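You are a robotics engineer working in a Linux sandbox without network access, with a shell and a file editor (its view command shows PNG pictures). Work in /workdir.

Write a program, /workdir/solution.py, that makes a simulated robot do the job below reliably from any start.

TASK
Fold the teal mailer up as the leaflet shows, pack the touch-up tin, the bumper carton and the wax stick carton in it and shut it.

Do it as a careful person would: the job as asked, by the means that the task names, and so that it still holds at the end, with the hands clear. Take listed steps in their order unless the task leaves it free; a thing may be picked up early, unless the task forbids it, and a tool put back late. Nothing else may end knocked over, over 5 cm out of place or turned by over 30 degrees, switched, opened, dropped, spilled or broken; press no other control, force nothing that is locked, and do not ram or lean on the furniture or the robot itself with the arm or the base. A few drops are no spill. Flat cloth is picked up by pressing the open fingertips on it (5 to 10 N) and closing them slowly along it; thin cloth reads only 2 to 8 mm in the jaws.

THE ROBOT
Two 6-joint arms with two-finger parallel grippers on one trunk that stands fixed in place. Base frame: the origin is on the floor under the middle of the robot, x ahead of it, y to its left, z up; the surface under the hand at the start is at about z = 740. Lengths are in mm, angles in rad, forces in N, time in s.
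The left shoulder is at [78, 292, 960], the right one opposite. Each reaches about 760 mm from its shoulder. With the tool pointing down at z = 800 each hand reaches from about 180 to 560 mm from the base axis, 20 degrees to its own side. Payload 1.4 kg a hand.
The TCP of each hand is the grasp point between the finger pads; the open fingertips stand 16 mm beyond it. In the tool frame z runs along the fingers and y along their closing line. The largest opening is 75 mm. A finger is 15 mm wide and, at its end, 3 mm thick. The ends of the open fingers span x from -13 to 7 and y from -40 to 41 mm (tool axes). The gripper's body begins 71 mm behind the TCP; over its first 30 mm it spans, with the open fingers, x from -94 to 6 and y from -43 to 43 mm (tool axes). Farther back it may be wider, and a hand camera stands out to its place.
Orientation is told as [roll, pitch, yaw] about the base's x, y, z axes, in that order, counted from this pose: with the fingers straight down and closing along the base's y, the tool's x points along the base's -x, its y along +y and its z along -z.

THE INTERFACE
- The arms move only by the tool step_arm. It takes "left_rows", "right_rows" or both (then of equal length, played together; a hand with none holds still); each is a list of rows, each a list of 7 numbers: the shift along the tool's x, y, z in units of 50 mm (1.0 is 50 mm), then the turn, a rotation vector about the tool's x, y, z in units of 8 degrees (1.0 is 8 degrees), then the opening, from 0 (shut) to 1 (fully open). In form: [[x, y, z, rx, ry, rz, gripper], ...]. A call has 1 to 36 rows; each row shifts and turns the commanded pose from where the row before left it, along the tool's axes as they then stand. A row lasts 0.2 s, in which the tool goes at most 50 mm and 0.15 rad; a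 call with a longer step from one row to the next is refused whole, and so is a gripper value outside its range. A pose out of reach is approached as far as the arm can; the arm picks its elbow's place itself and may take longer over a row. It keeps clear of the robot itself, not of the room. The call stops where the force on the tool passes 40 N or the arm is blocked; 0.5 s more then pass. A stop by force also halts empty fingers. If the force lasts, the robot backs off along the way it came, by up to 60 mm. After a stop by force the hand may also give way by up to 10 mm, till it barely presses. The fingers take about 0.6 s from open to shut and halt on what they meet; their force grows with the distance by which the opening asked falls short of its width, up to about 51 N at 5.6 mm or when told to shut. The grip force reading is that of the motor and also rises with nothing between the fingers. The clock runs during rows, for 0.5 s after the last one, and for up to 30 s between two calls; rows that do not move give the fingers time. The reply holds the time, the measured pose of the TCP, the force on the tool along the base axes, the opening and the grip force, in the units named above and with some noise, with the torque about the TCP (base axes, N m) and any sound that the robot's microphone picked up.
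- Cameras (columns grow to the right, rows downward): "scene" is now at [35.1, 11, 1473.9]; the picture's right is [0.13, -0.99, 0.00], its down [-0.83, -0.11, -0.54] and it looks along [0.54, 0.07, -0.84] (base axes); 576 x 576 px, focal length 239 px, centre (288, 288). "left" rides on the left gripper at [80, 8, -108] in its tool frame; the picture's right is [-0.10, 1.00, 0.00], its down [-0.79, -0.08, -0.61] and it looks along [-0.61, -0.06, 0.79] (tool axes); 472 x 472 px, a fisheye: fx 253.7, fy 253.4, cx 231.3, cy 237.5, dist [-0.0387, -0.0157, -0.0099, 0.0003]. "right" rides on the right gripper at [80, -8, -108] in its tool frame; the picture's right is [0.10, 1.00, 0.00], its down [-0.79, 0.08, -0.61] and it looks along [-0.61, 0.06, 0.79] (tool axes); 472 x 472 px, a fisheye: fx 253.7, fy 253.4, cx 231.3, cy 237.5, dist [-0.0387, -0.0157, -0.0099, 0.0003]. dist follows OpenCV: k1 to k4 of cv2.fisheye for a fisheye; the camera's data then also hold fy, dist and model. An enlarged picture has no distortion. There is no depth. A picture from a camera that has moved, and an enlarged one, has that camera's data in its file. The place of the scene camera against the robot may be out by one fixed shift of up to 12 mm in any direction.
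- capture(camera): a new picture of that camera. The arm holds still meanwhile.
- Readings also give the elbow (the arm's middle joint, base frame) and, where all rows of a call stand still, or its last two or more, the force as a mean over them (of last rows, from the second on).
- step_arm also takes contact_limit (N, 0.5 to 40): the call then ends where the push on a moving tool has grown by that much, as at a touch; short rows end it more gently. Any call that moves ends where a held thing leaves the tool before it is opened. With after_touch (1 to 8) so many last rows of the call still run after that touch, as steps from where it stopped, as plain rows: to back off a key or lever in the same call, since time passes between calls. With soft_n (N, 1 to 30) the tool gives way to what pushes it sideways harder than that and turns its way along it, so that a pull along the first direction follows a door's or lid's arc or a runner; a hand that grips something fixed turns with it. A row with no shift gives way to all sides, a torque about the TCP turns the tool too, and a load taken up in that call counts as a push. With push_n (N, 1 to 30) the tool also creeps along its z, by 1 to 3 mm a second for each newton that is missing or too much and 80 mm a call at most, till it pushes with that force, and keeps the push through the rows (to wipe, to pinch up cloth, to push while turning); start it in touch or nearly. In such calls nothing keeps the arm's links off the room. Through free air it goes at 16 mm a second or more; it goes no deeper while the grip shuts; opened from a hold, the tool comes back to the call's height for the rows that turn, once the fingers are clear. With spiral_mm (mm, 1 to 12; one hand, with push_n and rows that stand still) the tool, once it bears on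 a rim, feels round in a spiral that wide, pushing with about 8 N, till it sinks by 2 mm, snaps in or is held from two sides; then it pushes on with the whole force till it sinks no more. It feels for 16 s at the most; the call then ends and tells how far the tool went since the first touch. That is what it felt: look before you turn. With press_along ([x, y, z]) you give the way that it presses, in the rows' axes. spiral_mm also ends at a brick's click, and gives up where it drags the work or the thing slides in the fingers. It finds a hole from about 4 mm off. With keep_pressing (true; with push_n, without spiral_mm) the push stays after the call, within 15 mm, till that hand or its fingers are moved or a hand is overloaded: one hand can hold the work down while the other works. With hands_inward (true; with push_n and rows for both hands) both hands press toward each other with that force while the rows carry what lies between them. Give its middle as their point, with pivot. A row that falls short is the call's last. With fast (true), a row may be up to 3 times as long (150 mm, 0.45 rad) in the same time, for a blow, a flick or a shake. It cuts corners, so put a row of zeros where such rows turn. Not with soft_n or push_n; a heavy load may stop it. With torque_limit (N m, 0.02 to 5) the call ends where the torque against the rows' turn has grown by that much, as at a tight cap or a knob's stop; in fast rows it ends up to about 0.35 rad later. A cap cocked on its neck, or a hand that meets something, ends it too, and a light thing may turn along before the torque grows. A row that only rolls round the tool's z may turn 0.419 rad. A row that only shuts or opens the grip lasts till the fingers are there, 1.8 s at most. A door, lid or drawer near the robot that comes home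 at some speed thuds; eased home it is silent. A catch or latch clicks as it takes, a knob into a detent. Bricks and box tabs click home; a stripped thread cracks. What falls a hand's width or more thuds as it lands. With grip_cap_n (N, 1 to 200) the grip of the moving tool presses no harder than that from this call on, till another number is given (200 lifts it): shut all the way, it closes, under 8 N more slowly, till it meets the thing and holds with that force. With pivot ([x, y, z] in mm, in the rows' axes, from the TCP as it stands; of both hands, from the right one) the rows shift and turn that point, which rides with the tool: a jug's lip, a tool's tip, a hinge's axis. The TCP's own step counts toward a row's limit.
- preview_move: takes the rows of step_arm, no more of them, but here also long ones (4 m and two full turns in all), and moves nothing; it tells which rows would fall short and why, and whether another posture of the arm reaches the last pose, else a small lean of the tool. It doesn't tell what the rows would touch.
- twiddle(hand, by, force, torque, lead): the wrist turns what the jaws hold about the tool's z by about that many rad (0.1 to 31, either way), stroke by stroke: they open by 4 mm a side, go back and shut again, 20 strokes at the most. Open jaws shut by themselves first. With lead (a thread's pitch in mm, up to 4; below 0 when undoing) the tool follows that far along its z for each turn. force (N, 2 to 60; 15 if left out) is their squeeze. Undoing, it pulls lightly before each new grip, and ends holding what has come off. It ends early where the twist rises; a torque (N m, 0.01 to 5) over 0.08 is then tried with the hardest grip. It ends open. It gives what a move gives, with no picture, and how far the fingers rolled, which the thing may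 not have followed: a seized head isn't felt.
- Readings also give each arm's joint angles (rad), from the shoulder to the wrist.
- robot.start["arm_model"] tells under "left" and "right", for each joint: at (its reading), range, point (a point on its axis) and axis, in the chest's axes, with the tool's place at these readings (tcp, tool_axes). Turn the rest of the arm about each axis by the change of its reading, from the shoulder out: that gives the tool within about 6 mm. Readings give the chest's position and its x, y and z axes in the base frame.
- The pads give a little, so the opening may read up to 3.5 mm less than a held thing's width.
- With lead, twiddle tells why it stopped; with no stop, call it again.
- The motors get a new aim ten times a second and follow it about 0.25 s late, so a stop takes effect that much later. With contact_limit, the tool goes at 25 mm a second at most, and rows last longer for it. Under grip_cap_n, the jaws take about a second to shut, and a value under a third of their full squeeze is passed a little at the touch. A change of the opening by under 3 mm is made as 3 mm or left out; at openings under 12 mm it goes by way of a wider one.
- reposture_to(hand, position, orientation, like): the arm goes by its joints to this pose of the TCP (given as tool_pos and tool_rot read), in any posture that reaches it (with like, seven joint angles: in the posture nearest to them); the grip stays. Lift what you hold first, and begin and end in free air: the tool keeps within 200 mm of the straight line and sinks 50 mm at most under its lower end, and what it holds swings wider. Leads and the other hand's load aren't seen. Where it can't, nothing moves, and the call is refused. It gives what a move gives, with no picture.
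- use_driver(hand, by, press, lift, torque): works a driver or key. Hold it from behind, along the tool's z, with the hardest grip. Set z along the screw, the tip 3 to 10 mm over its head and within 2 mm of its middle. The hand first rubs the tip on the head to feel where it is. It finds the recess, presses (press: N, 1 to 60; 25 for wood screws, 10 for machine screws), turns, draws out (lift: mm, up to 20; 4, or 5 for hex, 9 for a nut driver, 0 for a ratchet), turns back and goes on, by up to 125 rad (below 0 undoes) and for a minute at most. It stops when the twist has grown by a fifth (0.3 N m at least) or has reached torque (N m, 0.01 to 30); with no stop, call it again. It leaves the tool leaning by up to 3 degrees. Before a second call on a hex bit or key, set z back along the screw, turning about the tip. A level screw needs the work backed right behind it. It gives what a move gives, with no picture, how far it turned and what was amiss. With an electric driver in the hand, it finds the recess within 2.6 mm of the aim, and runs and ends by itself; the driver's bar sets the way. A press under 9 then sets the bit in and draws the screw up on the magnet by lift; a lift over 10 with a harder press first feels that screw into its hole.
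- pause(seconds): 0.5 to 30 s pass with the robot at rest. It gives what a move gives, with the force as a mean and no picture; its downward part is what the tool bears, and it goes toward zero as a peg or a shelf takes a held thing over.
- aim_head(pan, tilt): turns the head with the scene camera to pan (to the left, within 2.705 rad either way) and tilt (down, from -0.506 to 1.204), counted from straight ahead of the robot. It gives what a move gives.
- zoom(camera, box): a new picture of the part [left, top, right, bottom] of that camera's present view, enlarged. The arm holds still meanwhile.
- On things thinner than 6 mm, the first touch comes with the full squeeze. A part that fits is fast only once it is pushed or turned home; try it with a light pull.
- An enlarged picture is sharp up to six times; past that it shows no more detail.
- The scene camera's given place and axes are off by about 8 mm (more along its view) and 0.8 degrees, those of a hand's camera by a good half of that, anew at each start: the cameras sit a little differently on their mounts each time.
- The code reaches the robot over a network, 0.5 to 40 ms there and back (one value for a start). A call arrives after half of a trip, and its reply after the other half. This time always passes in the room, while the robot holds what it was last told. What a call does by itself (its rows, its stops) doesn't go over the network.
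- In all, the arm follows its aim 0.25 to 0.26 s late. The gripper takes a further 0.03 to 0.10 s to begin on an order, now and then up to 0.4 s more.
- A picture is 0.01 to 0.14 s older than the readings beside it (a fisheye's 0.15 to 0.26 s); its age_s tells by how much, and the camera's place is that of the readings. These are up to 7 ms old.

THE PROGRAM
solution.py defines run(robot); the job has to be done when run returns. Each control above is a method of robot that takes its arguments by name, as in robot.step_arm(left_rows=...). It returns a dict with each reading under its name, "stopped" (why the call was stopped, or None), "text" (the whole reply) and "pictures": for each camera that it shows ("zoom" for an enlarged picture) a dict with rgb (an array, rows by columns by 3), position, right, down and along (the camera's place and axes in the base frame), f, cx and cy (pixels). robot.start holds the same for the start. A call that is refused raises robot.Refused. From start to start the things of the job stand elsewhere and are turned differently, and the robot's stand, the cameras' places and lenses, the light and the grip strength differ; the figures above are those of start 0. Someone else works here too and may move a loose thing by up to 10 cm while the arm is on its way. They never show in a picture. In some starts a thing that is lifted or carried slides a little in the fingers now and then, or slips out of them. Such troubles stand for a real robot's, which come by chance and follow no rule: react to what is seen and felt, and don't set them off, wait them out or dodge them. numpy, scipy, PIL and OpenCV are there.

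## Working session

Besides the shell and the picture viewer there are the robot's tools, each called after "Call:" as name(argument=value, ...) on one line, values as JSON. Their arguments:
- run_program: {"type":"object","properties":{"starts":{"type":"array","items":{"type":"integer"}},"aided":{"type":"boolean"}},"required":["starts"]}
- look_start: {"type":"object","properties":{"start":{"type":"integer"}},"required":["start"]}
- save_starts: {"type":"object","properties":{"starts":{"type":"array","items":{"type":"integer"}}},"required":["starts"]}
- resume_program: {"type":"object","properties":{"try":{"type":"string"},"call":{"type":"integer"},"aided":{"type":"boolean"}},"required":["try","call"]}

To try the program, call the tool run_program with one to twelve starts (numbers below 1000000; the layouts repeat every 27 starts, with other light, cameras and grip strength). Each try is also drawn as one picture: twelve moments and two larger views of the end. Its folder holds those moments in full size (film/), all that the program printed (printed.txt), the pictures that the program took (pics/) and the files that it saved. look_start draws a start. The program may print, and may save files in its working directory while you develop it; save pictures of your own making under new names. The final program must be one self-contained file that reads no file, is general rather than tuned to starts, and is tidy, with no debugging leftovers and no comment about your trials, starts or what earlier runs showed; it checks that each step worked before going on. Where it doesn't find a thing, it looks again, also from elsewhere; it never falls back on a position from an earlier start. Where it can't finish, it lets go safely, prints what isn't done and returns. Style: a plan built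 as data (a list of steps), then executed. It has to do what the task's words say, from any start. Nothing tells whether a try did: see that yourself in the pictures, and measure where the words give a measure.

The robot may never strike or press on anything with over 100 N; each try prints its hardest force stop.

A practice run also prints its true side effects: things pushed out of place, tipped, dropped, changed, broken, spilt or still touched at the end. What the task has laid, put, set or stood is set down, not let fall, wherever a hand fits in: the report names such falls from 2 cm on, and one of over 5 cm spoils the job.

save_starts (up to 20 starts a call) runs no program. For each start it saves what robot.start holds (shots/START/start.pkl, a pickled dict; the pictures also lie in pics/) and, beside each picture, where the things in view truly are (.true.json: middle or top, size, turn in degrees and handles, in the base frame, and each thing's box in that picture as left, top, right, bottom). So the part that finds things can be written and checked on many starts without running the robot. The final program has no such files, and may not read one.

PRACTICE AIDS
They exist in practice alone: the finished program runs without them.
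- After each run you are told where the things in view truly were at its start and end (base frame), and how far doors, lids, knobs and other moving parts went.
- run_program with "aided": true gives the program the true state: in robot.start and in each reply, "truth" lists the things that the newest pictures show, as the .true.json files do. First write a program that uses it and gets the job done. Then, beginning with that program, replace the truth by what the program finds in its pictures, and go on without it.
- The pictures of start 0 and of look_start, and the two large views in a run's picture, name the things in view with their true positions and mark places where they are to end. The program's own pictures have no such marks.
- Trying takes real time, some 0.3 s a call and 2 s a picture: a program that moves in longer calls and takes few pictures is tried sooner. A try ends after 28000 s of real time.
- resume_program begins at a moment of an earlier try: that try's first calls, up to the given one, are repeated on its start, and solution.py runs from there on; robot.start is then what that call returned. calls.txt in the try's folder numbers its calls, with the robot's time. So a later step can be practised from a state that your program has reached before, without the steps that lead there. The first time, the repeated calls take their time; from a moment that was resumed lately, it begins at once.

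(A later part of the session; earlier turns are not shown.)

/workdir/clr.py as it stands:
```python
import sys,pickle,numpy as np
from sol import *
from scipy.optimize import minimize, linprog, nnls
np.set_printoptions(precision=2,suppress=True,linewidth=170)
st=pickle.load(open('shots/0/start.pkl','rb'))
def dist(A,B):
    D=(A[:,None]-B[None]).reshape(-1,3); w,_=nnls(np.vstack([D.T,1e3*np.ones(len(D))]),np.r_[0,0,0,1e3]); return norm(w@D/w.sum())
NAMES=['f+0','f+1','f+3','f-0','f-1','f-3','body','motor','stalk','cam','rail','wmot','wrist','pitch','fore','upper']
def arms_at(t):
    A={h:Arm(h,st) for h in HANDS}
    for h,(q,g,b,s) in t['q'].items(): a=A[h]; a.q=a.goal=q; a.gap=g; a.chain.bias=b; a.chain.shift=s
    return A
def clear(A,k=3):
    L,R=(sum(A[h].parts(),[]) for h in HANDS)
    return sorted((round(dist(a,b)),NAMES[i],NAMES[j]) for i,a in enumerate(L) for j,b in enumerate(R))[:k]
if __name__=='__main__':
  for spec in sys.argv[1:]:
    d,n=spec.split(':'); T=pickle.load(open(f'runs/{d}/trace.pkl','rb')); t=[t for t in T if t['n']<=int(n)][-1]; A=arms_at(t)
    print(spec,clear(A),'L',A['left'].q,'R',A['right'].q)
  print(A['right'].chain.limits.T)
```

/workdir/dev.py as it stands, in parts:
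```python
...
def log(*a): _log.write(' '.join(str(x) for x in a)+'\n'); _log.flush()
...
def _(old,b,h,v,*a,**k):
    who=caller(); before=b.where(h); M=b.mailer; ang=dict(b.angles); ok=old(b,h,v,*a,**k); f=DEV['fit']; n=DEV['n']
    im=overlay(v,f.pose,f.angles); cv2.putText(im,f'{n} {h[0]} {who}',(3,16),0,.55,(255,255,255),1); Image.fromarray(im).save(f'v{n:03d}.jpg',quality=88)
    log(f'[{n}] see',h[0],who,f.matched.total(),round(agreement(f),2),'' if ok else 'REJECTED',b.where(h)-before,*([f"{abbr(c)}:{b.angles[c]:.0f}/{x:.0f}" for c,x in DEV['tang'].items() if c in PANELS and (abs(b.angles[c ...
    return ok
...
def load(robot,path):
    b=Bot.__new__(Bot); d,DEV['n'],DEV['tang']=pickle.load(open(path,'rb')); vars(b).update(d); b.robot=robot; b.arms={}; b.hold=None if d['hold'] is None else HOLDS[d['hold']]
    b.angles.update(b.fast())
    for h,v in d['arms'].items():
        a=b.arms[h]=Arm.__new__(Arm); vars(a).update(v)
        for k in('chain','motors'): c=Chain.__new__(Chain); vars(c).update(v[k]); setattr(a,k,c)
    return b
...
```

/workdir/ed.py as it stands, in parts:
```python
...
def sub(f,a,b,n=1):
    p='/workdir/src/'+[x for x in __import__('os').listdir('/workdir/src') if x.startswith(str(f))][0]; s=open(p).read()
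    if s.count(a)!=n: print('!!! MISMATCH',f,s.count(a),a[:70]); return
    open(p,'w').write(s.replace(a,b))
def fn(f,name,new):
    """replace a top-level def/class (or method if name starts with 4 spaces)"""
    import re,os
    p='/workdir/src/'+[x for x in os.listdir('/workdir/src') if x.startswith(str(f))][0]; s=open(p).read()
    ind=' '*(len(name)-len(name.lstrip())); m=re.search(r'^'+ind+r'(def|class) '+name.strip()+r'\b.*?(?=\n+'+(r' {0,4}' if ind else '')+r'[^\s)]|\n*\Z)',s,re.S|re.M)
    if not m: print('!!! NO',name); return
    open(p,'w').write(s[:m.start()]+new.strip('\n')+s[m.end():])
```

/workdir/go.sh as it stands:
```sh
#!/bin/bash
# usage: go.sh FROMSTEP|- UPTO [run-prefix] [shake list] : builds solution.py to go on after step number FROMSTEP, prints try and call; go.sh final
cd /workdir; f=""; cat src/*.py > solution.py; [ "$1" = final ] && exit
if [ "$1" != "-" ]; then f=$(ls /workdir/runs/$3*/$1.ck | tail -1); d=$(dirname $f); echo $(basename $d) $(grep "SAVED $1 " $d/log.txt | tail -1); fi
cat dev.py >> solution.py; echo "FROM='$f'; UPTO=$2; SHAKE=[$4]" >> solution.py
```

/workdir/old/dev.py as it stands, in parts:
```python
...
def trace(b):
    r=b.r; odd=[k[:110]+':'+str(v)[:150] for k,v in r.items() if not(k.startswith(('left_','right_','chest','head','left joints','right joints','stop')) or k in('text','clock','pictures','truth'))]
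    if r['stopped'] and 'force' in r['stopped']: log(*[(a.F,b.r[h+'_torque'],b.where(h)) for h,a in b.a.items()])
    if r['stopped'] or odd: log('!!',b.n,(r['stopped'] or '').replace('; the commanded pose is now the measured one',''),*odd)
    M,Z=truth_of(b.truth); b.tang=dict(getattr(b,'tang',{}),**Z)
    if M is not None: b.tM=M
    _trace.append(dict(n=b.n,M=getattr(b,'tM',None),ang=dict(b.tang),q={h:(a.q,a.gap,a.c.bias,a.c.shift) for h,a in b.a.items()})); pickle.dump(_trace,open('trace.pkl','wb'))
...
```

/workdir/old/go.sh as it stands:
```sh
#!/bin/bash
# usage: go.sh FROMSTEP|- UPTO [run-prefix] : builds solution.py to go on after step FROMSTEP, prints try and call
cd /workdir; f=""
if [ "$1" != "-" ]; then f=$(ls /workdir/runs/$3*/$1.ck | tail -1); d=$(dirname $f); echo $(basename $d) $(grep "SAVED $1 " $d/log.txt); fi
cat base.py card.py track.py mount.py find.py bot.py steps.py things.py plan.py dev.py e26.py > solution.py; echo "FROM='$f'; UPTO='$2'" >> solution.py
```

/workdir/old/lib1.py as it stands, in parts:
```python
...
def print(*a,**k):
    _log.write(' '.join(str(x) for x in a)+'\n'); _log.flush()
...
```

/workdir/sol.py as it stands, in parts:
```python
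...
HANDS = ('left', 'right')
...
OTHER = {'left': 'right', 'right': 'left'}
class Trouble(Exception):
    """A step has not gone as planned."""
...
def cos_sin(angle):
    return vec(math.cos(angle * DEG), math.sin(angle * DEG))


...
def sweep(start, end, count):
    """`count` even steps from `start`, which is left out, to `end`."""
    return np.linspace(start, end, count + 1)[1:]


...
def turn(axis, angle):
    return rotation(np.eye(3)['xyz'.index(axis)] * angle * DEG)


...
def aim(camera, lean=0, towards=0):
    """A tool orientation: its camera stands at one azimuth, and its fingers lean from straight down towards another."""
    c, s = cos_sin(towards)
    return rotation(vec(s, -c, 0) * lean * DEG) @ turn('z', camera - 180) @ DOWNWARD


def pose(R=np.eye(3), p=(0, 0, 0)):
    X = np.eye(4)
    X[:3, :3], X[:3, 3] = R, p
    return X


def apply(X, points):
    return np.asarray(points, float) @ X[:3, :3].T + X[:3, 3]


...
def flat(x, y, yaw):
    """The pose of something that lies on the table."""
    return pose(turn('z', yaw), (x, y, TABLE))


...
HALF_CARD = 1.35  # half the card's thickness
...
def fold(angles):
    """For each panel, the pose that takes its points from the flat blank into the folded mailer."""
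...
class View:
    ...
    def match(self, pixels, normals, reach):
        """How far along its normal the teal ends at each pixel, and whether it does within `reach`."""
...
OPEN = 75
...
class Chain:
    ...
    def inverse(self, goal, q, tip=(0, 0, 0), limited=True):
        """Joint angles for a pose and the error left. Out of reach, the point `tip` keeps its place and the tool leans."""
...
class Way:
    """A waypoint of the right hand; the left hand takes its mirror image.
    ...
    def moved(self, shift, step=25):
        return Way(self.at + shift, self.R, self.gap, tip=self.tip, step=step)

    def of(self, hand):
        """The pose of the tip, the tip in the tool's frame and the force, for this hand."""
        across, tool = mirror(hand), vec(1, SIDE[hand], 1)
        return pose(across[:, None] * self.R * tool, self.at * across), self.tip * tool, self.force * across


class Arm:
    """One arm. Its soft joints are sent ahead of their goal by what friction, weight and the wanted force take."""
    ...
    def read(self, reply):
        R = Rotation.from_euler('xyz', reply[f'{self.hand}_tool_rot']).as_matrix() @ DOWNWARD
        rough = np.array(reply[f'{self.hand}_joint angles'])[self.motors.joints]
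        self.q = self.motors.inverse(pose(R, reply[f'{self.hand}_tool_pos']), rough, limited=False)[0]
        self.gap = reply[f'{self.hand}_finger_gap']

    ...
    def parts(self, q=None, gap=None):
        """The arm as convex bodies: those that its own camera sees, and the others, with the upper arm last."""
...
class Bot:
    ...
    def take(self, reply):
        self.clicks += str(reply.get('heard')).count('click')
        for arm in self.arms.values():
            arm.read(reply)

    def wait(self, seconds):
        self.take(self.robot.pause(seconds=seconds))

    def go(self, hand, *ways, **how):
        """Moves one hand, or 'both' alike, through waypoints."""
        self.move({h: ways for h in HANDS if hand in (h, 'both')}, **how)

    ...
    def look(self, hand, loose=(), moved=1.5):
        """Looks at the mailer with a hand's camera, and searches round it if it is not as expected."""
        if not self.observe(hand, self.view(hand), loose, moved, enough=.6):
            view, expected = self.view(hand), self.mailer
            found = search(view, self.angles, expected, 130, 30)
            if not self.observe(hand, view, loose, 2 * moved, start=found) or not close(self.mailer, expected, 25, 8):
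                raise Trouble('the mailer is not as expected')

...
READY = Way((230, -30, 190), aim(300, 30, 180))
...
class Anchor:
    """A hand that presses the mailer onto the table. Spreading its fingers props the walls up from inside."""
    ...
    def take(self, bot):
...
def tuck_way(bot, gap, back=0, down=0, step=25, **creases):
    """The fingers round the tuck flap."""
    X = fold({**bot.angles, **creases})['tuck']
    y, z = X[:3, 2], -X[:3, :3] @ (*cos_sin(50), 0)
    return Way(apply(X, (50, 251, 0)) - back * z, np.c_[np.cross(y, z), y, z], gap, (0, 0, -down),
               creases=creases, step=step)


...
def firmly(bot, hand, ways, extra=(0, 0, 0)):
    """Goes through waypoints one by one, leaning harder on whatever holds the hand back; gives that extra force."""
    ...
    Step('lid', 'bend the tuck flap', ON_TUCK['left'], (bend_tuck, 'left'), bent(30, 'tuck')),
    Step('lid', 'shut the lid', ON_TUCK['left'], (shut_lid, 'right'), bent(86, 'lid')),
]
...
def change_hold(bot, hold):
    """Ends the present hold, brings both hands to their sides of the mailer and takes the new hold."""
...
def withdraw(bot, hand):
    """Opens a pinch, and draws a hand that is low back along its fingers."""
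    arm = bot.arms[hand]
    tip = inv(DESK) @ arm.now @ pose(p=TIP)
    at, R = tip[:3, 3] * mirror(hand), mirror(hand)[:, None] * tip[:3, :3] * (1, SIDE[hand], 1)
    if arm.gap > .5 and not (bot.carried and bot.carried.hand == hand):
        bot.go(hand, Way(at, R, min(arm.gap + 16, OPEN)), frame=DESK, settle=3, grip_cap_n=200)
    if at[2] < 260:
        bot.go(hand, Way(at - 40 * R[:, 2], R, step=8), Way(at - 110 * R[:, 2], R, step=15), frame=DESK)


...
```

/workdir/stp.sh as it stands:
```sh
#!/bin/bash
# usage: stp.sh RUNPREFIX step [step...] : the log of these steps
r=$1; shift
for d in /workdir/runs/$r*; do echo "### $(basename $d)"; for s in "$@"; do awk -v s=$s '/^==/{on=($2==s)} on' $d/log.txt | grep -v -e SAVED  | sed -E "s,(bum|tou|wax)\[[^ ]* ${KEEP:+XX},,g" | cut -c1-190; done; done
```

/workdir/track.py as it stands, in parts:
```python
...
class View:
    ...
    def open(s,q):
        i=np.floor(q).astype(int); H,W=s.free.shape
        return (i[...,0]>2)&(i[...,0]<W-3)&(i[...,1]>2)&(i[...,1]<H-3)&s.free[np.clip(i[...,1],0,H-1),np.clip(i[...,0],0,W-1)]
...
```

View /tmp/a.png

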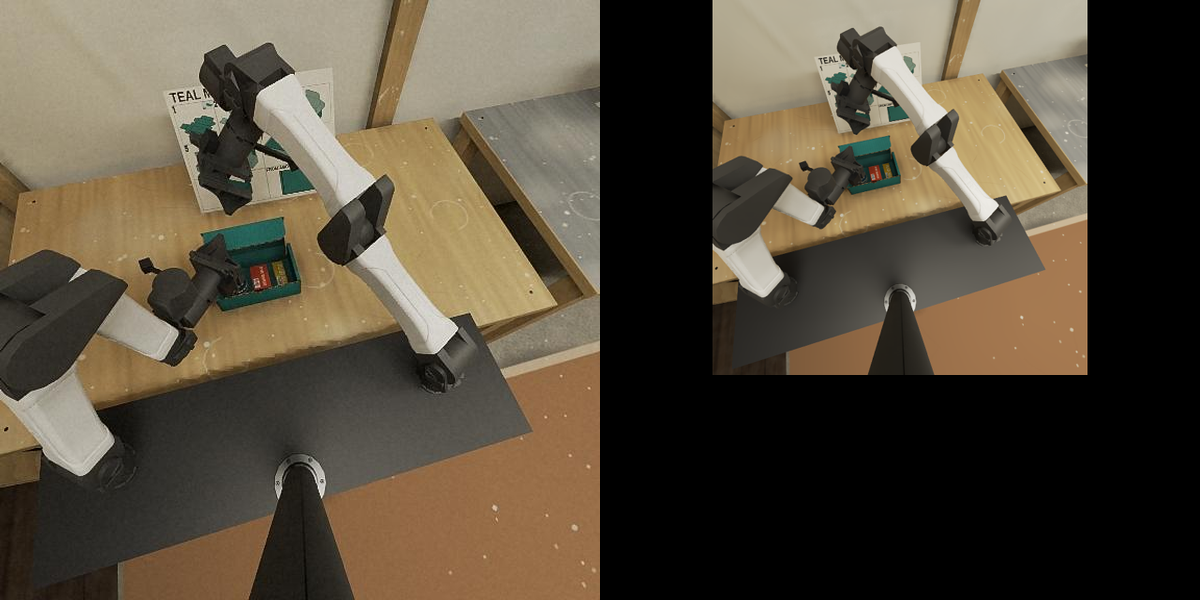

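```bash
cd /workdir && for d in runs/106_start4[457] ; do echo "### $d"; awk '/^TROUBLE 27/{on=1; c++} c>1{exit} on' $d/log.txt | grep -v -e SAVED -e 'let_go' | sed -E "s,(bum|tou|wax)\[[^ ]* ,,g" | cut -c1-170 | head -28; done
cat > /tmp/x.py <<'E'
import sys,glob,re; sys.path.insert(0,'/workdir')
from clr import *
# per step: most extreme q4 (with q5) and least elbow
from collections import defaultdict
S=defaultdict(list)
for d in sorted(glob.glob('runs/106*')):
    T=pickle.load(open(d+'/trace.pkl','rb')); who={}
    for l in open(d+'/log.txt'):
        m=re.match(r'\[(\d+)\] (\w+):(\d+) ',l)
        if m: who[int(m[1])]=m[2]
    for t in T:
        for h,(q,*_) in t['q'].items():
            if q[3]>1.15: S[who.get(t['n']),h].append(np.r_[q[2:]])
for k,v in S.items(): v=np.array(v); print(k,len(v),v[v[:,1].argmax()])
E
python /tmp/x.py
```

```text
### runs/106_start44
TROUBLE 27 the lid does not follow
RECOVER
[610] withdraw:6 lid=31 tuck=121 | r [5,421,105] e[3,3,0] g57
[611] withdraw:8 back=89 lt=81 lid=5 m[384,-54]-92t29 tuck=120 | r [57,348,169] e[5,-8,-12] g56
[612] withdraw:8 m[383,-55]-92t29 | l [186,366,123] e[-1,0,1] g0
[617] survey:2 | l [430,209,210] e[0,-1,0] g0 | r [430,222,210] e[0,12,0] g57
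[620] survey:2 lid=1 m[348,-286]-179t21 | l [330,302,332] e[0,2,2] g0 | r [331,294,323] e[1,-6,-7] g57
!! 624 stopped in row 10 (right hand): the held thing left the tool
[625] survey:2 lid=7 m[245,-363]178t14 tuck=120 | l [431,209,208] e[1,-1,-2] g0 | r [429,217,209] e[-1,7,-1] g56
RECOVER
[629] withdraw:8 | l [421,191,316] e[-1,-2,1] g0
[630] withdraw:6 lid=6 m[249,-374]171t15 tuck=100 | r [430,219,208] e[0,3,-1] g72
[631] withdraw:8 lid=8 m[240,-384]163t38 rw=61 tuck=84 | r [420,197,320] e[-1,0,4] g72
[636] survey:2 m[240,-385]163t39 | l [431,209,209] e[1,-1,-1] g0 | r [428,205,207] e[-2,-5,-3] g72
[639] survey:2 m[240,-384]163t38 | l [330,300,331] e[0,0,1] g0 | r [332,299,333] e[2,-1,3] g72
[643] survey:2 lid=9 m[237,-391]167t38 rw=79 | l [430,210,208] e[0,0,-2] g0 | r [427,210,209] e[-3,0,-1] g72
RECOVER
[647] withdraw:8 | l [420,194,317] e[-1,-1,2] g0
[648] withdraw:6  | r [427,209,207] e[-1,0,-2] g75
[649] withdraw:8 m[237,-392]167t38 | r [421,194,320] e[0,0,4] g75
[654] survey:2  | l [429,210,208] e[-1,0,-2] g0 | r [429,208,209] e[-1,-2,-1] g75
[657] survey:2  | l [330,300,334] e[0,0,4] g0 | r [331,300,333] e[1,0,3] g75
[661] survey:2  | l [430,208,209] e[0,-2,-1] g0 | r [429,209,208] e[-1,-1,-2] g75
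[665] withdraw:8  | l [419,191,317] e[-1,-1,1] g0
[666] withdraw:6  | r [427,209,206] e[-1,0,-1] g75
[667] withdraw:8  | r [420,193,318] e[0,-1,3] g75
FINAL UNDONE shut the lid lid~60 lt=81 lw=92 lid=9 rt=82 rw=79 tuck=83
### runs/106_start45
TROUBLE 27 it does not look right
RECOVER
[582] withdraw:8  | l [286,373,291] e[1,-1,5] g0
[583] withdraw:6  | r [172,341,105] e[1,-4,-3] g75
[584] withdraw:8  | r [247,332,185] e[-1,0,-1] g75
[589] survey:2  | l [430,209,212] e[0,-1,2] g0 | r [431,210,212] e[1,0,2] g75
[592] locate_mailer:9  | l [198,333,179] e[-2,1,-1] g75 | r [198,333,179] e[-2,1,-1] g75
[594] see l locate_mailer:15 212 0.83  [ 1.5 -0.3  0.4] lid:74/71 tuck:91/104
[594] see r locate_mailer:15 203 0.81  [-0.4 -3.7  0.3] lid:75/71 tuck:91/104
rescan tuck:91>91/104
[596] see l locate_mailer:15 216 0.84  [-0.5  0.3  0.3] lid:74/71 tuck:91/104
[596] see r locate_mailer:15 210 0.83  [-0.5 -1.1  0.3] lid:74/71 tuck:91/104
recovered tuck:91/104
== 27 shut the lid
[597] change_hold:6  | l [233,-29,187] e[3,1,-3] g75 | r [233,-30,189] e[3,0,-1] g75
[598] take:1  | l [150,-70,170] e[0,0,0] g50
[599] see l take:2 308 0.83  [ 0.1 -2.4 -0.2] lid:74/71 tuck:92/104
!! 600  left hand out of reach, approached as far as the arm can:row 22 (row 22: the arm would meet the robot's body; short by 4.0 mm and 0.087 rad)
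[600] take:3  | l [136,-77,49] e[0,0,0] g50
### runs/106_start47
TROUBLE 27 the mailer is not as expected
RECOVER
[558] withdraw:6 lid=3 m[410,-5]-90 | r [-25,497,227] e[-6,8,-10] g75
[559] withdraw:8 | r [43,511,346] e[-9,21,25] g75
[560] withdraw:6 back=90 lid=4 tuck=64 | l [46,434,190] e[0,0,10] g18
[561] withdraw:8 back=91 lid=0 m[402,8]-86 tuck=47 | l [113,351,193] e[-1,-1,2] g18
[566] survey:2  | l [430,210,210] e[0,0,0] g18 | r [429,210,210] e[-1,0,0] g75
[569] locate_mailer:9  | l [193,326,179] e[-1,0,-1] g75 | r [205,326,179] e[-1,0,-1] g75
[571] see l locate_mailer:15 171 0.83  [-10.1  23.2   0.8] tuck:82/47
[571] see r locate_mailer:15 150 0.82  [ 0.5 -1.7  0.8] lid:3/0 tuck:82/47
rescan lid:3>6/0 tuck:82>82/47
[573] see l locate_mailer:15 177 0.85  [0.6 0.7 0.7] lid:4/0 tuck:82/47
[573] see r locate_mailer:15 157 0.83  [ 0.1 -0.7  1. ] tuck:113/47
recovered tuck:113/47
== 27 shut the lid
[574] change_hold:6  | l [234,-29,188] e[4,1,-2] g75 | r [233,-27,188] e[3,3,-2] g75
[575] take:1  | l [151,-71,169] e[1,-1,-1] g50
[576] see l take:2 263 0.68  [ 1.5 -2.4 -0.1] tuck:114/47
[580] take:3 back=90 lid=-1 m[426,7]-96 | l [50,40,174] e[0,0,0] g14
[581] take:4  | l [50,40,174] e[0,0,-1] g0
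('survey', 'right') 19 [ 2.11  1.21  1.56 -0.6 ]
('clear', 'left') 3 [ 2.13  1.17  1.58 -0.65]
('pick', 'left') 80 [ 1.54  1.24  1.06 -0.63]
('glance', 'left') 57 [ 1.54  1.25  1.06 -0.63]
('set_down', 'left') 12 [ 2.12  1.18  1.57 -0.67]
('put_aside', 'left') 7 [ 1.54  1.25  1.06 -0.63]
('survey', 'left') 21 [ 2.12  1.18  1.57 -0.67]
('lift_edge', 'right') 36 [0.43 1.48 1.45 0.3 ]
('change_hold', 'left') 118 [ 1.35  1.28  1.07 -0.68]
('change_hold', 'right') 91 [ 1.48  1.3   1.06 -0.56]
('take', 'right') 182 [ 0.45  1.52  1.04 -0.95]
('crease_back', 'right') 10 [ 0.96  1.33  0.6  -0.21]
('release', 'right') 31 [ 0.82  1.5   0.89 -1.26]
('take', 'left') 110 [0.63 1.55 1.93 1.69]
('release', 'left') 23 [ 1.57  1.23  1.07 -0.62]
('straighten', 'left') 25 [ 0.7   1.5   0.6  -0.27]
('pick', 'right') 36 [ 1.49  1.28  1.05 -0.55]
('glance', 'right') 23 [ 1.5   1.28  1.05 -0.55]
('set_down', 'right') 14 [ 2.11  1.19  1.57 -0.57]
('put_aside', 'right') 4 [ 1.5   1.32  1.55 -0.05]
('put_in', 'right') 48 [ 1.48  1.29  1.06 -0.55]
('put_in', 'left') 104 [ 1.55  1.24  1.07 -0.63]
('tow', 'left') 4 [ 1.55  1.25  1.06 -0.63]
('rub', 'left') 12 [ 1.54  1.25  1.06 -0.63]
('withdraw', 'left') 27 [0.63 1.55 1.92 1.72]
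('let_go', 'left') 19 [ 2.13  1.18  1.58 -0.67]
('let_go', 'right') 23 [ 1.38  1.49  1.58 -0.53]
('fold_flap', 'left') 8 [ 0.93  1.37  0.55 -0.3 ]
('fold_flap', 'right') 15 [ 0.76  1.49  0.57 -0.32]
('shut_lid', 'right') 55 [ 0.45  1.52  1.04 -0.95]
('shut_lid', 'left') 12 [ 1.56  1.23  1.06 -0.62]
('clear', 'right') 3 [ 2.11  1.19  1.57 -0.57]
('withdraw', 'right') 43 [ 1.38  1.49  1.58 -0.53]
('drag', 'left') 1 [ 0.81  1.22  1.58 -0.22]
('drag', 'right') 1 [ 0.92  1.17  1.58 -0.25]
```

```bash
cd /workdir && cat > /tmp/x.py <<'E'
import sys; sys.path.insert(0,'/workdir')
from clr import *
A={h:Arm(h,st) for h in HANDS}
BASE={'back':89.5,'front':89.5,'left wing':96,'right wing':96}
def tw(lid,tuck,ap,at=(50,251),back=0):
    X=fold({**BASE,'lid':lid,'tuck':tuck})['tuck']; y,z=X[:3,2],-X[:3,:3]@(*cos_sin(ap),0)
    return Way(apply(X,(*at,0))-back*z,np.c_[np.cross(y,z),y,z],0)
def solve(h,w,M,q0=None):
    a=A[h]; X,tip,_=w.of(h); q,e=a.chain.inverse(M@X@pose(p=-tip),a.home if q0 is None else q0,tip); P=a.parts(q,20); C=np.vstack(sum(P,[])[:-1])
    return q,e,C[C[:,2]<920,0].min(initial=999),C[:,2].min()-740
for ap in (50,40,30,20):
  print('approach',ap)
  for x in (400,420):
    M=flat(x,0,-90); q=None; o=[]
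    for lid,tuck in ((0,0),(0,45),(3,82),(15,85),(25,85),(30,65),(45,70)):
        q,e,xm,zm=solve('left',tw(lid,tuck,ap),M,q); o.append(f"({lid},{tuck}) e{e:.0f} q3={q[2]:.1f} q4={q[3]:.2f} q6={q[5]:.1f} x{xm:.0f} z{zm:.0f}")
    print('  ',x,' | '.join(o))
E
python /tmp/x.py
```

```text
approach 50
   400 (0,0) e0 q3=1.3 q4=0.99 q6=-1.1 x999 z194 | (0,45) e0 q3=2.3 q4=-0.18 q6=-1.2 x999 z181 | (3,82) e2 q3=2.7 q4=-1.48 q6=-1.5 x193 z109 | (15,85) e16 q3=2.8 q4=-1.48 q6=-1.6 x173 z138 | (25,85) e26 q3=2.8 q4=-1.48 q6=-1.7 x158 z126 | (30,65) e14 q3=2.8 q4=-1.48 q6=-1.6 x150 z103 | (45,70) e35 q3=2.8 q4=-1.48 q6=-1.7 x117 z107
   420 (0,0) e0 q3=1.2 q4=1.05 q6=-1.1 x999 z194 | (0,45) e0 q3=2.2 q4=-0.16 q6=-1.2 x999 z181 | (3,82) e1 q3=2.6 q4=-1.48 q6=-1.5 x211 z106 | (15,85) e15 q3=2.7 q4=-1.48 q6=-1.6 x172 z136 | (25,85) e25 q3=2.7 q4=-1.48 q6=-1.7 x158 z124 | (30,65) e13 q3=2.8 q4=-1.48 q6=-1.6 x167 z135 | (45,70) e34 q3=2.8 q4=-1.48 q6=-1.7 x133 z106
approach 40
   400 (0,0) e0 q3=1.4 q4=0.83 q6=-1.1 x999 z193 | (0,45) e0 q3=2.3 q4=-0.30 q6=-1.2 x999 z181 | (3,82) e2 q3=2.7 q4=-1.48 q6=-1.5 x206 z109 | (15,85) e15 q3=2.8 q4=-1.48 q6=-1.7 x187 z137 | (25,85) e24 q3=2.8 q4=-1.48 q6=-1.9 x177 z122 | (30,65) e14 q3=2.9 q4=-1.48 q6=-1.6 x197 z137 | (45,70) e32 q3=2.9 q4=-1.48 q6=-2.0 x157 z104
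   420 (0,0) e0 q3=1.3 q4=0.89 q6=-1.1 x999 z193 | (0,45) e0 q3=2.3 q4=-0.28 q6=-1.2 x999 z181 | (3,82) e1 q3=2.6 q4=-1.48 q6=-1.5 x224 z106 | (15,85) e14 q3=2.7 q4=-1.48 q6=-1.7 x206 z134 | (25,85) e23 q3=2.8 q4=-1.48 q6=-1.9 x176 z120 | (30,65) e13 q3=2.8 q4=-1.48 q6=-1.7 x181 z135 | (45,70) e31 q3=2.8 q4=-1.48 q6=-2.0 x157 z101
approach 30
   400 (0,0) e0 q3=1.6 q4=0.64 q6=-1.0 x454 z175 | (0,45) e0 q3=2.4 q4=-0.42 q6=-1.2 x456 z174 | (3,82) e2 q3=2.7 q4=-1.48 q6=-1.5 x224 z106 | (15,85) e13 q3=2.7 q4=-1.48 q6=-1.8 x208 z132 | (25,85) e20 q3=2.8 q4=-1.48 q6=-2.0 x181 z115 | (30,65) e12 q3=2.8 q4=-1.48 q6=-1.7 x183 z134 | (45,70) e28 q3=2.9 q4=-1.48 q6=-2.0 x158 z103
   420 (0,0) e0 q3=1.5 q4=0.70 q6=-1.1 x474 z175 | (0,45) e0 q3=2.3 q4=-0.40 q6=-1.2 x476 z174 | (3,82) e1 q3=2.6 q4=-1.48 q6=-1.5 x243 z103 | (15,85) e11 q3=2.7 q4=-1.48 q6=-1.8 x206 z130 | (25,85) e19 q3=2.7 q4=-1.48 q6=-2.0 x199 z113 | (30,65) e11 q3=2.8 q4=-1.48 q6=-1.7 x201 z131 | (45,70) e26 q3=2.8 q4=-1.48 q6=-2.0 x176 z100
approach 20
   400 (0,0) e0 q3=1.7 q4=0.40 q6=-1.0 x454 z146 | (0,45) e0 q3=2.4 q4=-0.57 q6=-1.2 x356 z153 | (3,82) e1 q3=2.6 q4=-1.48 q6=-1.5 x247 z102 | (15,85) e9 q3=2.7 q4=-1.48 q6=-1.8 x211 z127 | (25,85) e15 q3=2.7 q4=-1.48 q6=-2.0 x203 z112 | (30,65) e10 q3=2.8 q4=-1.48 q6=-1.8 x207 z128 | (45,70) e23 q3=2.8 q4=-1.48 q6=-2.0 x178 z101
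   420 (0,0) e0 q3=1.6 q4=0.46 q6=-1.0 x474 z146 | (0,45) e0 q3=2.3 q4=-0.53 q6=-1.2 x375 z153 | (3,82) e0 q3=2.5 q4=-1.48 q6=-1.5 x245 z99 | (15,85) e8 q3=2.6 q4=-1.48 q6=-1.8 x229 z125 | (25,85) e13 q3=2.6 q4=-1.48 q6=-2.0 x221 z108 | (30,65) e8 q3=2.7 q4=-1.48 q6=-1.8 x204 z126 | (45,70) e21 q3=2.7 q4=-1.48 q6=-2.0 x198 z97
```

```bash
cd /workdir && cat > /tmp/y.py <<'E'
exec(open('/tmp/x.py').read().split('for ap in')[0])
def strad(lid,tuck,R,clear=0,u=0,a=281):
    X=fold({**BASE,'lid':lid,'tuck':tuck}); on_tuck,sign=apply(X['tuck'],(u,a,-HALF_CARD-clear)),np.sign(R[1,1])
    on_lid,normal=apply(X['lid'],(u,235,-HALF_CARD-clear)),X['lid'][:3,2]
    gap=min((on_lid-on_tuck)@normal/(sign*R[:,1]@normal),OPEN)
    return Way(on_tuck,R,gap,tip=(2,-sign*gap/2,16))
for cam,lean in ((0,28),(0,38),(0,46),(0,54),(180,10),(180,28)):
  for u in (0,25):
    M=flat(420,0,-90); q=None; o=[]
    for lid,tuck,tilt,cl in ((3,82,-12,35),(3,82,-12,0),(10,113,-10,0),(35,113,10,0),(62,113,30,0)):
        w=strad(lid,tuck,turn('x',tilt)@aim(cam,lean,180),cl,u); q,e,xm,zm=solve('right',w,M,q); o.append(f"e{e:.0f} {q[2]:.1f} {q[3]:.2f} {q[4]:.1f} {q[5]:.1f}")
    print(cam,lean,u,' | '.join(o))
E
python /tmp/y.py
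```

```text
0 28 0 e10 0.5 1.48 1.0 -1.0 | e5 0.5 1.48 1.1 -0.9 | e0 0.9 1.27 1.1 -0.9 | e0 1.7 0.56 1.3 -0.9 | e0 2.1 -0.07 1.6 -0.9
0 28 25 e6 0.6 1.48 1.0 -1.0 | e0 0.6 1.48 1.0 -1.0 | e0 1.0 1.24 1.1 -1.0 | e0 1.7 0.55 1.3 -0.9 | e0 2.2 -0.09 1.5 -0.9
0 38 0 e5 0.5 1.48 0.9 -1.0 | e0 0.9 1.25 0.9 -1.0 | e0 1.1 1.03 0.9 -0.9 | e0 1.8 0.37 1.1 -0.9 | e0 2.3 -0.26 1.4 -0.9
0 38 25 e1 0.6 1.48 0.9 -1.0 | e0 1.0 1.25 0.9 -1.0 | e0 1.2 1.04 0.9 -1.0 | e0 1.9 0.38 1.1 -1.0 | e0 2.3 -0.27 1.3 -1.0
0 46 0 e0 0.8 1.27 0.8 -1.0 | e0 1.1 1.05 0.8 -0.9 | e0 1.3 0.85 0.8 -0.9 | e0 1.9 0.22 1.0 -0.9 | e0 2.3 -0.41 1.2 -1.0
0 46 25 e0 0.9 1.29 0.8 -1.0 | e0 1.2 1.08 0.8 -1.0 | e0 1.4 0.89 0.8 -1.0 | e0 2.0 0.24 1.0 -1.0 | e0 2.4 -0.41 1.2 -1.0
0 54 0 e0 1.1 1.03 0.7 -0.9 | e0 1.3 0.84 0.7 -0.9 | e0 1.5 0.66 0.7 -0.9 | e0 2.0 0.05 0.8 -0.9 | e0 2.4 -0.57 1.0 -1.0
0 54 25 e0 1.1 1.09 0.6 -1.0 | e0 1.3 0.90 0.6 -1.0 | e0 1.5 0.72 0.7 -1.0 | e0 2.1 0.09 0.8 -1.0 | e0 2.5 -0.56 1.0 -1.0
180 10 0 e11 0.8 1.48 1.3 2.0 | e6 0.8 1.48 1.3 2.0 | e3 0.9 1.45 1.3 2.0 | e8 1.7 0.76 1.5 2.0 | e10 2.2 0.07 1.7 2.0
180 10 25 e9 0.8 1.48 1.3 2.0 | e3 0.9 1.48 1.3 2.0 | e1 1.0 1.39 1.3 2.0 | e5 1.7 0.73 1.5 2.0 | e7 2.2 0.05 1.7 2.0
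180 28 0 e0 0.9 1.44 1.0 2.0 | e1 1.1 1.25 1.0 2.0 | e1 1.3 1.07 1.1 2.0 | e4 1.9 0.45 1.2 2.0 | e3 2.3 -0.23 1.4 2.0
180 28 25 e0 0.9 1.44 1.0 1.9 | e0 1.2 1.24 1.0 2.0 | e0 1.4 1.06 1.1 2.0 | e1 2.0 0.42 1.2 2.0 | e0 2.4 -0.26 1.4 2.0
```

```bash
cd /workdir && cat ed.py && python - <<'E'
from ed import *
fn(5,'shut_lid','''def straddle_way(bot, lid, tuck, gap=46, clear=0, force=(0, 0, 0)):
    """The open fingers astride the corner between lid and tuck flap; the deeper they sit, the more the flap bends."""
    X = fold({**bot.angles, 'lid': lid, 'tuck': tuck})
    R = turn('x', np.clip(lid - 20, -12, 34)) @ aim(0, np.interp(lid, (10, 55), (48, 30)), 180)
    on_tuck, on_lid = (apply(X[name], (0, 235, -HALF_CARD - clear)) for name in ('tuck', 'lid'))
    along, normal, sign = X['tuck'][:3, 1], X['lid'][:3, 2], np.sign(R[1, 1])
    reach = (on_lid - on_tuck - sign * gap * R[:, 1]) @ normal / (along @ normal)
    return Way(on_tuck + reach * along, R, gap, force, (2, -sign * gap / 2, 16), {'lid': lid, 'tuck': tuck}, 6)


def lid_way(bot, lid, tilt=5, gap=70, force=0, clear=0):
    """The rear one of the open fingers on the lid."""
    X, R = fold({**bot.angles, 'lid': lid})['lid'], turn('x', tilt) @ aim(0, 28, 180)
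    return Way(apply(X, (0, 195, -HALF_CARD - clear)), R, gap, X[:3, 2] * force, (2, np.sign(R[1, 1]) * gap / 2, 16),
               {'lid': lid}, 5)


def tucked_in(bot):
    """Whether the tuck flap's end lies behind the front wall."""
    _, v, z = apply(fold(bot.angles)['tuck'], (0, 298, 0))
    return v > -62 and z < 64


def take_over(bot, hand):
    """Takes the bent tuck flap over from the other hand, which then holds the box down by a side wall."""
    other, over = OTHER[hand], straddle_way(bot, bot.angles['lid'], bot.angles['tuck'], 60, 8)
    bot.go(hand, over.moved((150, 0, 45)), over.moved((0, 0, 32)), settle=2)
    bot.look(hand, {'lid': 5, 'tuck': 5})
    lid, tuck = bot.angles['lid'], bot.angles['tuck']
    bot.go(hand, straddle_way(bot, lid, tuck, 54, 6), trim=2)
    bot.go(hand, *[straddle_way(bot, lid, tuck + 2, force=(0, down / 4, -down)) for down in (2, 3.5)], settle=2,
           grip_cap_n=12)
    bot.go(other, tuck_way(bot, 0), tuck_way(bot, 20), settle=3)
    out = tuck_way(bot, 20, 42, step=10)
    bot.go(other, out, out.moved((75, 0, 10), 15), out.moved((130, 0, 30)), READY)
    bot.hold = Anchor(other, (101, -25), aim(330, 45, 180), 0, force=12, level=72)
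    bot.hold.take(bot)


def tuck_in(bot, hand, clearing=113):
    """Bends the tuck flap until it clears the front wall, and swings the lid down in short stages with a look after each."""
    def way(lid, tuck):
        c, s = cos_sin(lid)
        inward, forward = 2.5, 1.5 if tuck > 105 else -1
        return straddle_way(bot, lid, tuck, force=(0, inward * s - forward * c, -inward * c - forward * s))

    take_over(bot, hand)
    bot.look(hand, {'lid': 5, 'tuck': 5})
    aimed, extra = clearing - 3, (0, 0, 0)
    for _ in range(12):
        lid, tuck = bot.angles['lid'], bot.angles['tuck']
        if tuck < clearing - 5:
            path = zip(sweep(lid, min(lid + 3, 52), 5), [*sweep(tuck, aimed, 4), aimed])
        else:
            path = [(angle, aimed) for angle in sweep(lid, lid + np.clip(62 - lid, 4, 15), 4)]
        extra = firmly(bot, hand, [way(*angles) for angles in path], extra)
        bot.look(hand, {'lid': 5, 'tuck': 5})
        if tucked_in(bot):
            break
        aimed += np.clip(.5 * (clearing - bot.angles['tuck']), -4, 4)
    else:
        raise Trouble('the tuck flap would not go in')
    bot.go(hand, lid_way(bot, 66, 28, 54, 5), lid_way(bot, 70, 15, 70, 5), settle=2, grip_cap_n=200)
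    press_home(bot, hand)


def press_home(bot, hand):
    """The finger that bears on the lid presses it shut and leaves it."""
    for lid, force in ((76, 6), (84, 6), (90, 6), (92, 7)):
        bot.go(hand, lid_way(bot, lid, force=force), settle=3)
    bot.wait(3)
    bot.go(hand, lid_way(bot, 90, force=4), *[lid_way(bot, 90, clear=x) for x in (0, 10, 60)], settle=3)
    bot.angles['tuck'] = 88
    change_hold(bot, None)
    bot.wait(8)
    bot.go(hand, Way((170, -60, 110), aim(340, 45, 170)), settle=2)
    bot.look(hand, {'lid': 12, 'tuck': 4}, moved=5)
''')
sub(7,"(shut_lid, 'right')","(tuck_in, 'right')")
sub(7,"min(arm.gap + 16, OPEN))","arm.gap + 16 if arm.gap < 30 else OPEN)")
E
sed -i "s/who.startswith('shut')/who.startswith(('tuck_in','take_over','press_home'))/" dev.py; ./go.sh 26 27 106_start47
```

```text
import sys
def sub(f,a,b,n=1):
    p='/workdir/src/'+[x for x in __import__('os').listdir('/workdir/src') if x.startswith(str(f))][0]; s=open(p).read()
    if s.count(a)!=n: print('!!! MISMATCH',f,s.count(a),a[:70]); return
    open(p,'w').write(s.replace(a,b))
def fn(f,name,new):
    """replace a top-level def/class (or method if name starts with 4 spaces)"""
    import re,os
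    p='/workdir/src/'+[x for x in os.listdir('/workdir/src') if x.startswith(str(f))][0]; s=open(p).read()
    ind=' '*(len(name)-len(name.lstrip())); m=re.search(r'^'+ind+r'(def|class) '+name.strip()+r'\b.*?(?=\n+'+(r' {0,4}' if ind else '')+r'[^\s)]|\n*\Z)',s,re.S|re.M)
    if not m: print('!!! NO',name); return
    open(p,'w').write(s[:m.start()]+new.strip('\n')+s[m.end():])
106_start47 SAVED 26 554
```

Call:
resume_program(try="106_start47", call=554, aided=true)

```text
start 47: the program ran to its end; ended at 1031 s after 23 calls; force stops 0; side effects: kit box flap is still touched; picture: runs/108_start47/film.png
truly, at the start (base frame, mm): teal mailer middle [279.0, -126.0, 741.0], turned -65.0 degrees; touch-up tin middle [456.0, 215.0, 751.0], turned -76.0 degrees; teal mailer inside top [283.0, -124.0, 743.0], turned -65.0 degrees; bumper carton middle [485.0, -425.0, 750.0], turned -151.0 degrees; wax stick carton middle [366.0, -481.0, 749.0], turned 103.0 degrees; teal mailer left back ear middle [308.0, 25.0, 741.0], turned to 0.0 degrees (shut 90.0, open 0.0); teal mailer left outer wall middle [221.0, -1.0, 741.0], turned to -0.0 degrees (shut 90.0, open 0.0); teal mailer left wall top middle [206.0, 34.0, 741.0], turned to 0.0 degrees (shut 90.0, open 0.0); teal mailer left inner wall middle [190.0, 67.0, 741.0], turned to 0.0 degrees (shut 90.0, open 0.0); teal mailer back wall middle [362.0, -88.0, 741.0], turned to -0.0 degrees (shut 90.0, open 0.0); teal mailer left lid wing middle [394.0, 56.0, 741.0], turned to 0.0 degrees (shut 90.0, open 0.0); teal mailer left front ear middle [145.0, -50.0, 741.0], turned to -0.0 degrees (shut 90.0, open 0.0); teal mailer lid middle [443.0, -50.0, 741.0], turned to -0.0 degrees (shut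 90.0, open 0.0); teal mailer front wall middle [197.0, -164.0, 741.0], turned to 0.0 degrees (shut 90.0, open 0.0); teal mailer right inner wall middle [368.0, -320.0, 741.0], turned to 0.0 degrees (shut 90.0, open 0.0); teal mailer right wall top middle [353.0, -286.0, 741.0], turned to 0.0 degrees (shut 90.0, open 0.0)
truly, at the end (base frame, mm): teal mailer middle [410.0, -6.0, 741.0], turned -91.0 degrees; wax stick carton middle [410.0, -71.0, 752.0], turned -180.0 degrees; teal mailer lid middle [424.0, -7.0, 848.0], turned to 46.6 degrees (shut 90.0, open 0.0); teal mailer tuck flap middle [353.0, -6.0, 881.0], turned to 48.6 degrees (shut 90.0, open 0.0); teal mailer left wall top middle [411.0, 94.0, 811.0], turned to 80.5 degrees (shut 90.0, open 0.0); teal mailer left outer wall middle [411.0, 97.0, 776.0], turned to 89.7 degrees (shut 90.0, open 0.0); teal mailer left lid wing middle [408.0, 83.0, 829.0], turned to 96.5 degrees (shut 90.0, open 0.0); teal mailer right lid wing middle [406.0, -95.0, 829.0], turned to 98.7 degrees (shut 90.0, open 0.0); teal mailer right wall top middle [408.0, -107.0, 811.0], turned to 80.5 degrees (shut 90.0, open 0.0); teal mailer front wall middle [353.0, -6.0, 776.0], turned to 89.6 degrees (shut 90.0, open 0.0); teal mailer back wall middle [465.0, -7.0, 776.0], turned to 91.1 degrees (shut 90.0, open 0.0); teal mailer right inner wall middle [409.0, -103.0, 778.0], turned to 98.9 degrees (shut 90.0, open 0.0); teal mailer right outer wall middle [408.0, -110.0, 776.0], turned to 89.7 degrees (shut 90.0, open 0.0); teal mailer right back ear middle [439.0, -107.0, 774.0], turned to 89.5 degrees (shut 90.0, open 0.0); leaflet middle [771.0, -102.0, 873.0], turned -91.0 degrees
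truly, parts that move: teal mailer left back ear turns from 90 (shut) to 0 (open) degrees: 0 at the start, 0 to 0 on the way, 0 at the end; teal mailer left outer wall turns from 90 (shut) to 0 (open) degrees: -0 at the start, -0 to 89.7 on the way, 89.7 at the end; teal mailer left wall top turns from 90 (shut) to 0 (open) degrees: 0 at the start, 0 to 80.5 on the way, 80.5 at the end; teal mailer left inner wall turns from 90 (shut) to 0 (open) degrees: 0 at the start, 0 to 98.9 on the way, 98.8 at the end; teal mailer back wall turns from 90 (shut) to 0 (open) degrees: -0 at the start, -0 to 91.1 on the way, 91.1 at the end; teal mailer left lid wing turns from 90 (shut) to 0 (open) degrees: 0 at the start, 0 to 96.6 on the way, 96.5 at the end; teal mailer left front ear turns from 90 (shut) to 0 (open) degrees: -0 at the start, -0 to -0 on the way, -0 at the end; teal mailer lid turns from 90 (shut) to 0 (open) degrees: -0 at the start, -0 to 46.6 on the way, 46.6 at the end
```

```bash
cd /workdir && ./stp.sh 108 27
```

```text
### 108_start47
== 27 shut the lid
[555] take_over:3 back=90 front=90 lbe=90 lfe=90 li=99 lo=90 lt=80 lw=97 lid=3 m[410,-5]-90t1 rbe=90 rfe=90 ri=99 ro=90 rt=80 rw=99 tuck=81 | r [-4,5,228] e[-4,-1,1] g60
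[556] see r take_over:4 110 0.96  [ 1.5 -1.6  0.4] back:89/90 lid:3/3 tuck:81/81
[559] take_over:6 m[410,-5]-90 | r [-1,11,195] e[-1,2,1] g54
[560] take_over:7 | r [-4,19,188] e[-4,8,2] g45
[561] take_over:9 lid=7 tuck=73 | l [51,36,183] e[1,-2,1] g20
[563] take_over:11 back=91 lid=12 tuck=58 | l [231,-29,189] e[1,1,-1] g20
[564] take:1  | l [166,-29,134] e[1,-4,-2] g0
[565] see l take:2 140 0.5 REJECTED [0. 0. 0.] lid:3/12 tuck:83/58
[566] see l take:2 146 0.54  [0.9 3.6 0.7] tuck:83/58
[567] take:3  | l [119,-27,89] e[0,-2,-1] g0
[568] see l take:4 185 0.63  [-0.4 -1.4  0. ] tuck:83/58
[571] take:5  | l [106,-28,78] e[1,-3,-2] g0
[572] take:9 m[410,-6]-91 | l [106,-29,67] e[5,-4,-7] g0
[573] see r tuck_in:8 223 0.85  [ 2.8  2.3 -1. ] back:89/91 lid:13/12 tuck:57/58
[574] tuck_in:16 lid=13 | r [-1,6,188] e[-1,17,4] g45
[575] tuck_in:16 lid=23 | r [-1,-5,174] e[-1,5,0] g45
[576] tuck_in:16 lid=30 | r [0,-16,164] e[0,-8,1] g45
[577] tuck_in:16 lid=46 tuck=49 | r [3,-28,145] e[3,-22,-8] g45
TROUBLE 27 the card does not give way
```

```bash
cd /workdir && cat > /tmp/y.py <<'E'
exec(open('/tmp/x.py').read().split('for ap in')[0])
for ap in (15,5,-5,-15):
  print('approach',ap)
  for x in (400,420):
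    M=flat(x,0,-90); q=None; o=[]
    for lid,tuck in ((0,0),(0,45),(0,82),(0,95),(0,105),(10,105)):
        q,e,xm,zm=solve('left',tw(lid,tuck,ap,(72,270)),M,q); o.append(f"({lid},{tuck}) e{e:.0f} {q[2]:.1f} {q[3]:.2f} {q[4]:.1f} {q[5]:.1f} z{zm:.0f}")
    print('  ',x,' | '.join(o))
print('flipped (camera on the other side)')
def tw2(*a):
    w=tw(*a); w.R=w.R*(-1,-1,1); return w
for ap in (50,30,10,-10):
    M=flat(410,0,-90); q=None; o=[]
    for lid,tuck in ((0,0),(0,45),(0,82),(0,95),(0,105),(10,105)):
        q,e,xm,zm=solve('left',tw2(lid,tuck,ap,(72,270)),M,q); o.append(f"({lid},{tuck}) e{e:.0f} {q[2]:.1f} {q[3]:.2f} {q[4]:.1f} {q[5]:.1f} z{zm:.0f}")
    print('  ',ap,' | '.join(o))
E
python /tmp/y.py
```

```text
approach 15
   400 (0,0) e0 1.7 0.44 0.3 -1.0 z151 | (0,45) e0 2.4 -0.55 0.4 -1.2 z157 | (0,82) e0 2.6 -1.48 0.5 -1.5 z105 | (0,95) e5 2.6 -1.48 0.5 -1.8 z133 | (0,105) e8 2.6 -1.48 0.4 -2.0 z114 | (10,105) e15 2.6 -1.48 0.4 -2.0 z108
   420 (0,0) e0 1.6 0.51 0.3 -1.0 z151 | (0,45) e0 2.3 -0.52 0.4 -1.2 z157 | (0,82) e0 2.6 -1.44 0.5 -1.5 z104 | (0,95) e4 2.5 -1.48 0.5 -1.7 z132 | (0,105) e7 2.5 -1.48 0.4 -1.9 z113 | (10,105) e13 2.6 -1.48 0.4 -2.0 z104
approach 5
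   400 (0,0) e0 2.0 -0.22 0.2 -0.6 z125 | (0,45) e0 2.4 -0.86 0.2 -1.1 z138 | (0,82) e0 2.5 -1.48 0.3 -1.5 z101 | (0,95) e2 2.5 -1.48 0.2 -1.7 z129 | (0,105) e3 2.5 -1.48 0.2 -2.0 z110 | (10,105) e11 2.5 -1.48 0.2 -2.0 z102
   420 (0,0) e0 1.9 -0.15 0.1 -0.6 z125 | (0,45) e0 2.3 -0.82 0.2 -1.1 z138 | (0,82) e0 2.4 -1.43 0.2 -1.5 z101 | (0,95) e1 2.4 -1.48 0.2 -1.7 z129 | (0,105) e2 2.4 -1.48 0.2 -1.9 z109 | (10,105) e8 2.4 -1.48 0.2 -2.0 z99
approach -5
   400 (0,0) e3 2.1 -1.48 0.1 0.3 z107 | (0,45) e3 2.3 -1.48 0.1 -0.6 z127 | (0,82) e2 2.4 -1.48 0.1 -1.4 z100 | (0,95) e2 2.4 -1.40 0.1 -1.8 z128 | (0,105) e2 2.4 -1.36 0.1 -2.0 z108 | (10,105) e9 2.5 -1.48 0.1 -2.0 z99
   420 (0,0) e3 2.0 -1.48 0.1 0.4 z107 | (0,45) e3 2.2 -1.48 0.1 -0.6 z127 | (0,82) e3 2.3 -1.48 0.1 -1.4 z98 | (0,95) e3 2.3 -1.32 0.1 -1.8 z128 | (0,105) e3 2.3 -1.31 0.1 -2.0 z108 | (10,105) e6 2.4 -1.48 0.1 -2.0 z96
approach -15
   400 (0,0) e12 2.1 -1.48 0.2 0.3 z106 | (0,45) e13 2.3 -1.48 0.1 -0.6 z127 | (0,82) e12 2.4 -1.48 0.1 -1.4 z100 | (0,95) e12 2.4 -1.07 0.1 -2.0 z129 | (0,105) e12 2.4 -1.35 0.1 -2.0 z109 | (10,105) e14 2.5 -1.48 0.1 -2.0 z99
   420 (0,0) e12 2.0 -1.48 0.2 0.3 z105 | (0,45) e13 2.2 -1.48 0.1 -0.6 z127 | (0,82) e13 2.3 -1.48 0.1 -1.4 z98 | (0,95) e12 2.3 -1.02 0.1 -2.0 z129 | (0,105) e12 2.3 -1.30 0.1 -2.0 z109 | (10,105) e14 2.4 -1.48 0.1 -2.0 z95
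flipped (camera on the other side)
   50 (0,0) e0 1.4 1.00 0.9 1.8 z212 | (0,45) e0 2.3 -0.21 1.1 1.8 z179 | (0,82) e0 2.7 -1.44 1.1 1.6 z143 | (0,95) e9 2.6 -1.48 1.1 1.5 z103 | (0,105) e16 2.6 -1.48 1.1 1.3 z102 | (10,105) e24 2.7 -1.48 1.0 1.2 z102
   30 (0,0) e0 1.6 0.73 0.5 1.8 z178 | (0,45) e0 2.2 -0.38 0.6 1.7 z149 | (0,82) e0 2.4 -1.35 0.7 1.6 z137 | (0,95) e4 2.4 -1.48 0.7 1.5 z92 | (0,105) e8 2.4 -1.48 0.6 1.3 z92 | (10,105) e14 2.5 -1.48 0.6 1.1 z93
   10 (0,0) e1 1.8 0.24 0.2 2.0 z138 | (0,45) e0 2.1 -0.65 0.3 1.9 z122 | (0,82) e0 2.2 -1.24 0.3 1.6 z132 | (0,95) e0 2.2 -1.43 0.3 1.5 z132 | (0,105) e1 2.1 -1.48 0.3 1.4 z82 | (10,105) e3 2.2 -1.48 0.3 1.2 z86
   -10 (0,0) e17 1.2 1.48 0.1 1.0 z126 | (0,45) e12 1.1 1.48 0.1 0.2 z117 | (0,82) e6 1.1 1.48 0.1 -0.4 z136 | (0,95) e4 1.1 1.48 0.1 -0.6 z141 | (0,105) e2 1.1 1.48 0.1 -0.8 z135 | (10,105) e1 1.3 1.22 0.1 -0.8 z115
```

```bash
cd /workdir && python - <<'E'
from ed import *
sub(5,'''    bot.go(hand, straddle_way(bot, lid, tuck, 54, 6), trim=2)
    bot.go(hand, *[straddle_way(bot, lid, tuck + 2, force=(0, down / 4, -down)) for down in (2, 3.5)], settle=2,
           grip_cap_n=12)
    bot.go(other, tuck_way(bot, 0), tuck_way(bot, 20), settle=3)
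    out = tuck_way(bot, 20, 42, step=10)
''','''    bot.go(hand, straddle_way(bot, lid, tuck, 58, 6), straddle_way(bot, lid, tuck, 52, 2), trim=2)
    bot.go(hand, straddle_way(bot, lid, tuck, 52, force=(0, 0, -4)), settle=2, grip_cap_n=12)
    bot.go(hand, straddle_way(bot, lid, tuck + 4, force=(0, 1.5, -5)), settle=2)
    bot.go(other, tuck_way(bot, 0), tuck_way(bot, 28), settle=3)
    out = tuck_way(bot, 28, 42, step=10)
''')
sub(5,"gap=46, clear=0","gap=49, clear=0")
sub(5,'''        inward, forward = 2.5, 1.5 if tuck > 105 else -1
''','''        inward, forward = np.interp(tuck, (90, 110), (4, 2.5)), np.interp(tuck, (90, 110), (-1.5, 1.5))
''')
sub(5,'''        if tuck < clearing - 5:
''','''        if tuck < 72:
            raise Trouble('the tuck flap has slipped from the fingers')
        if tuck < clearing - 5:
''')
E
./go.sh 26 27 106_start47
```

```text
106_start47 SAVED 26 554
```

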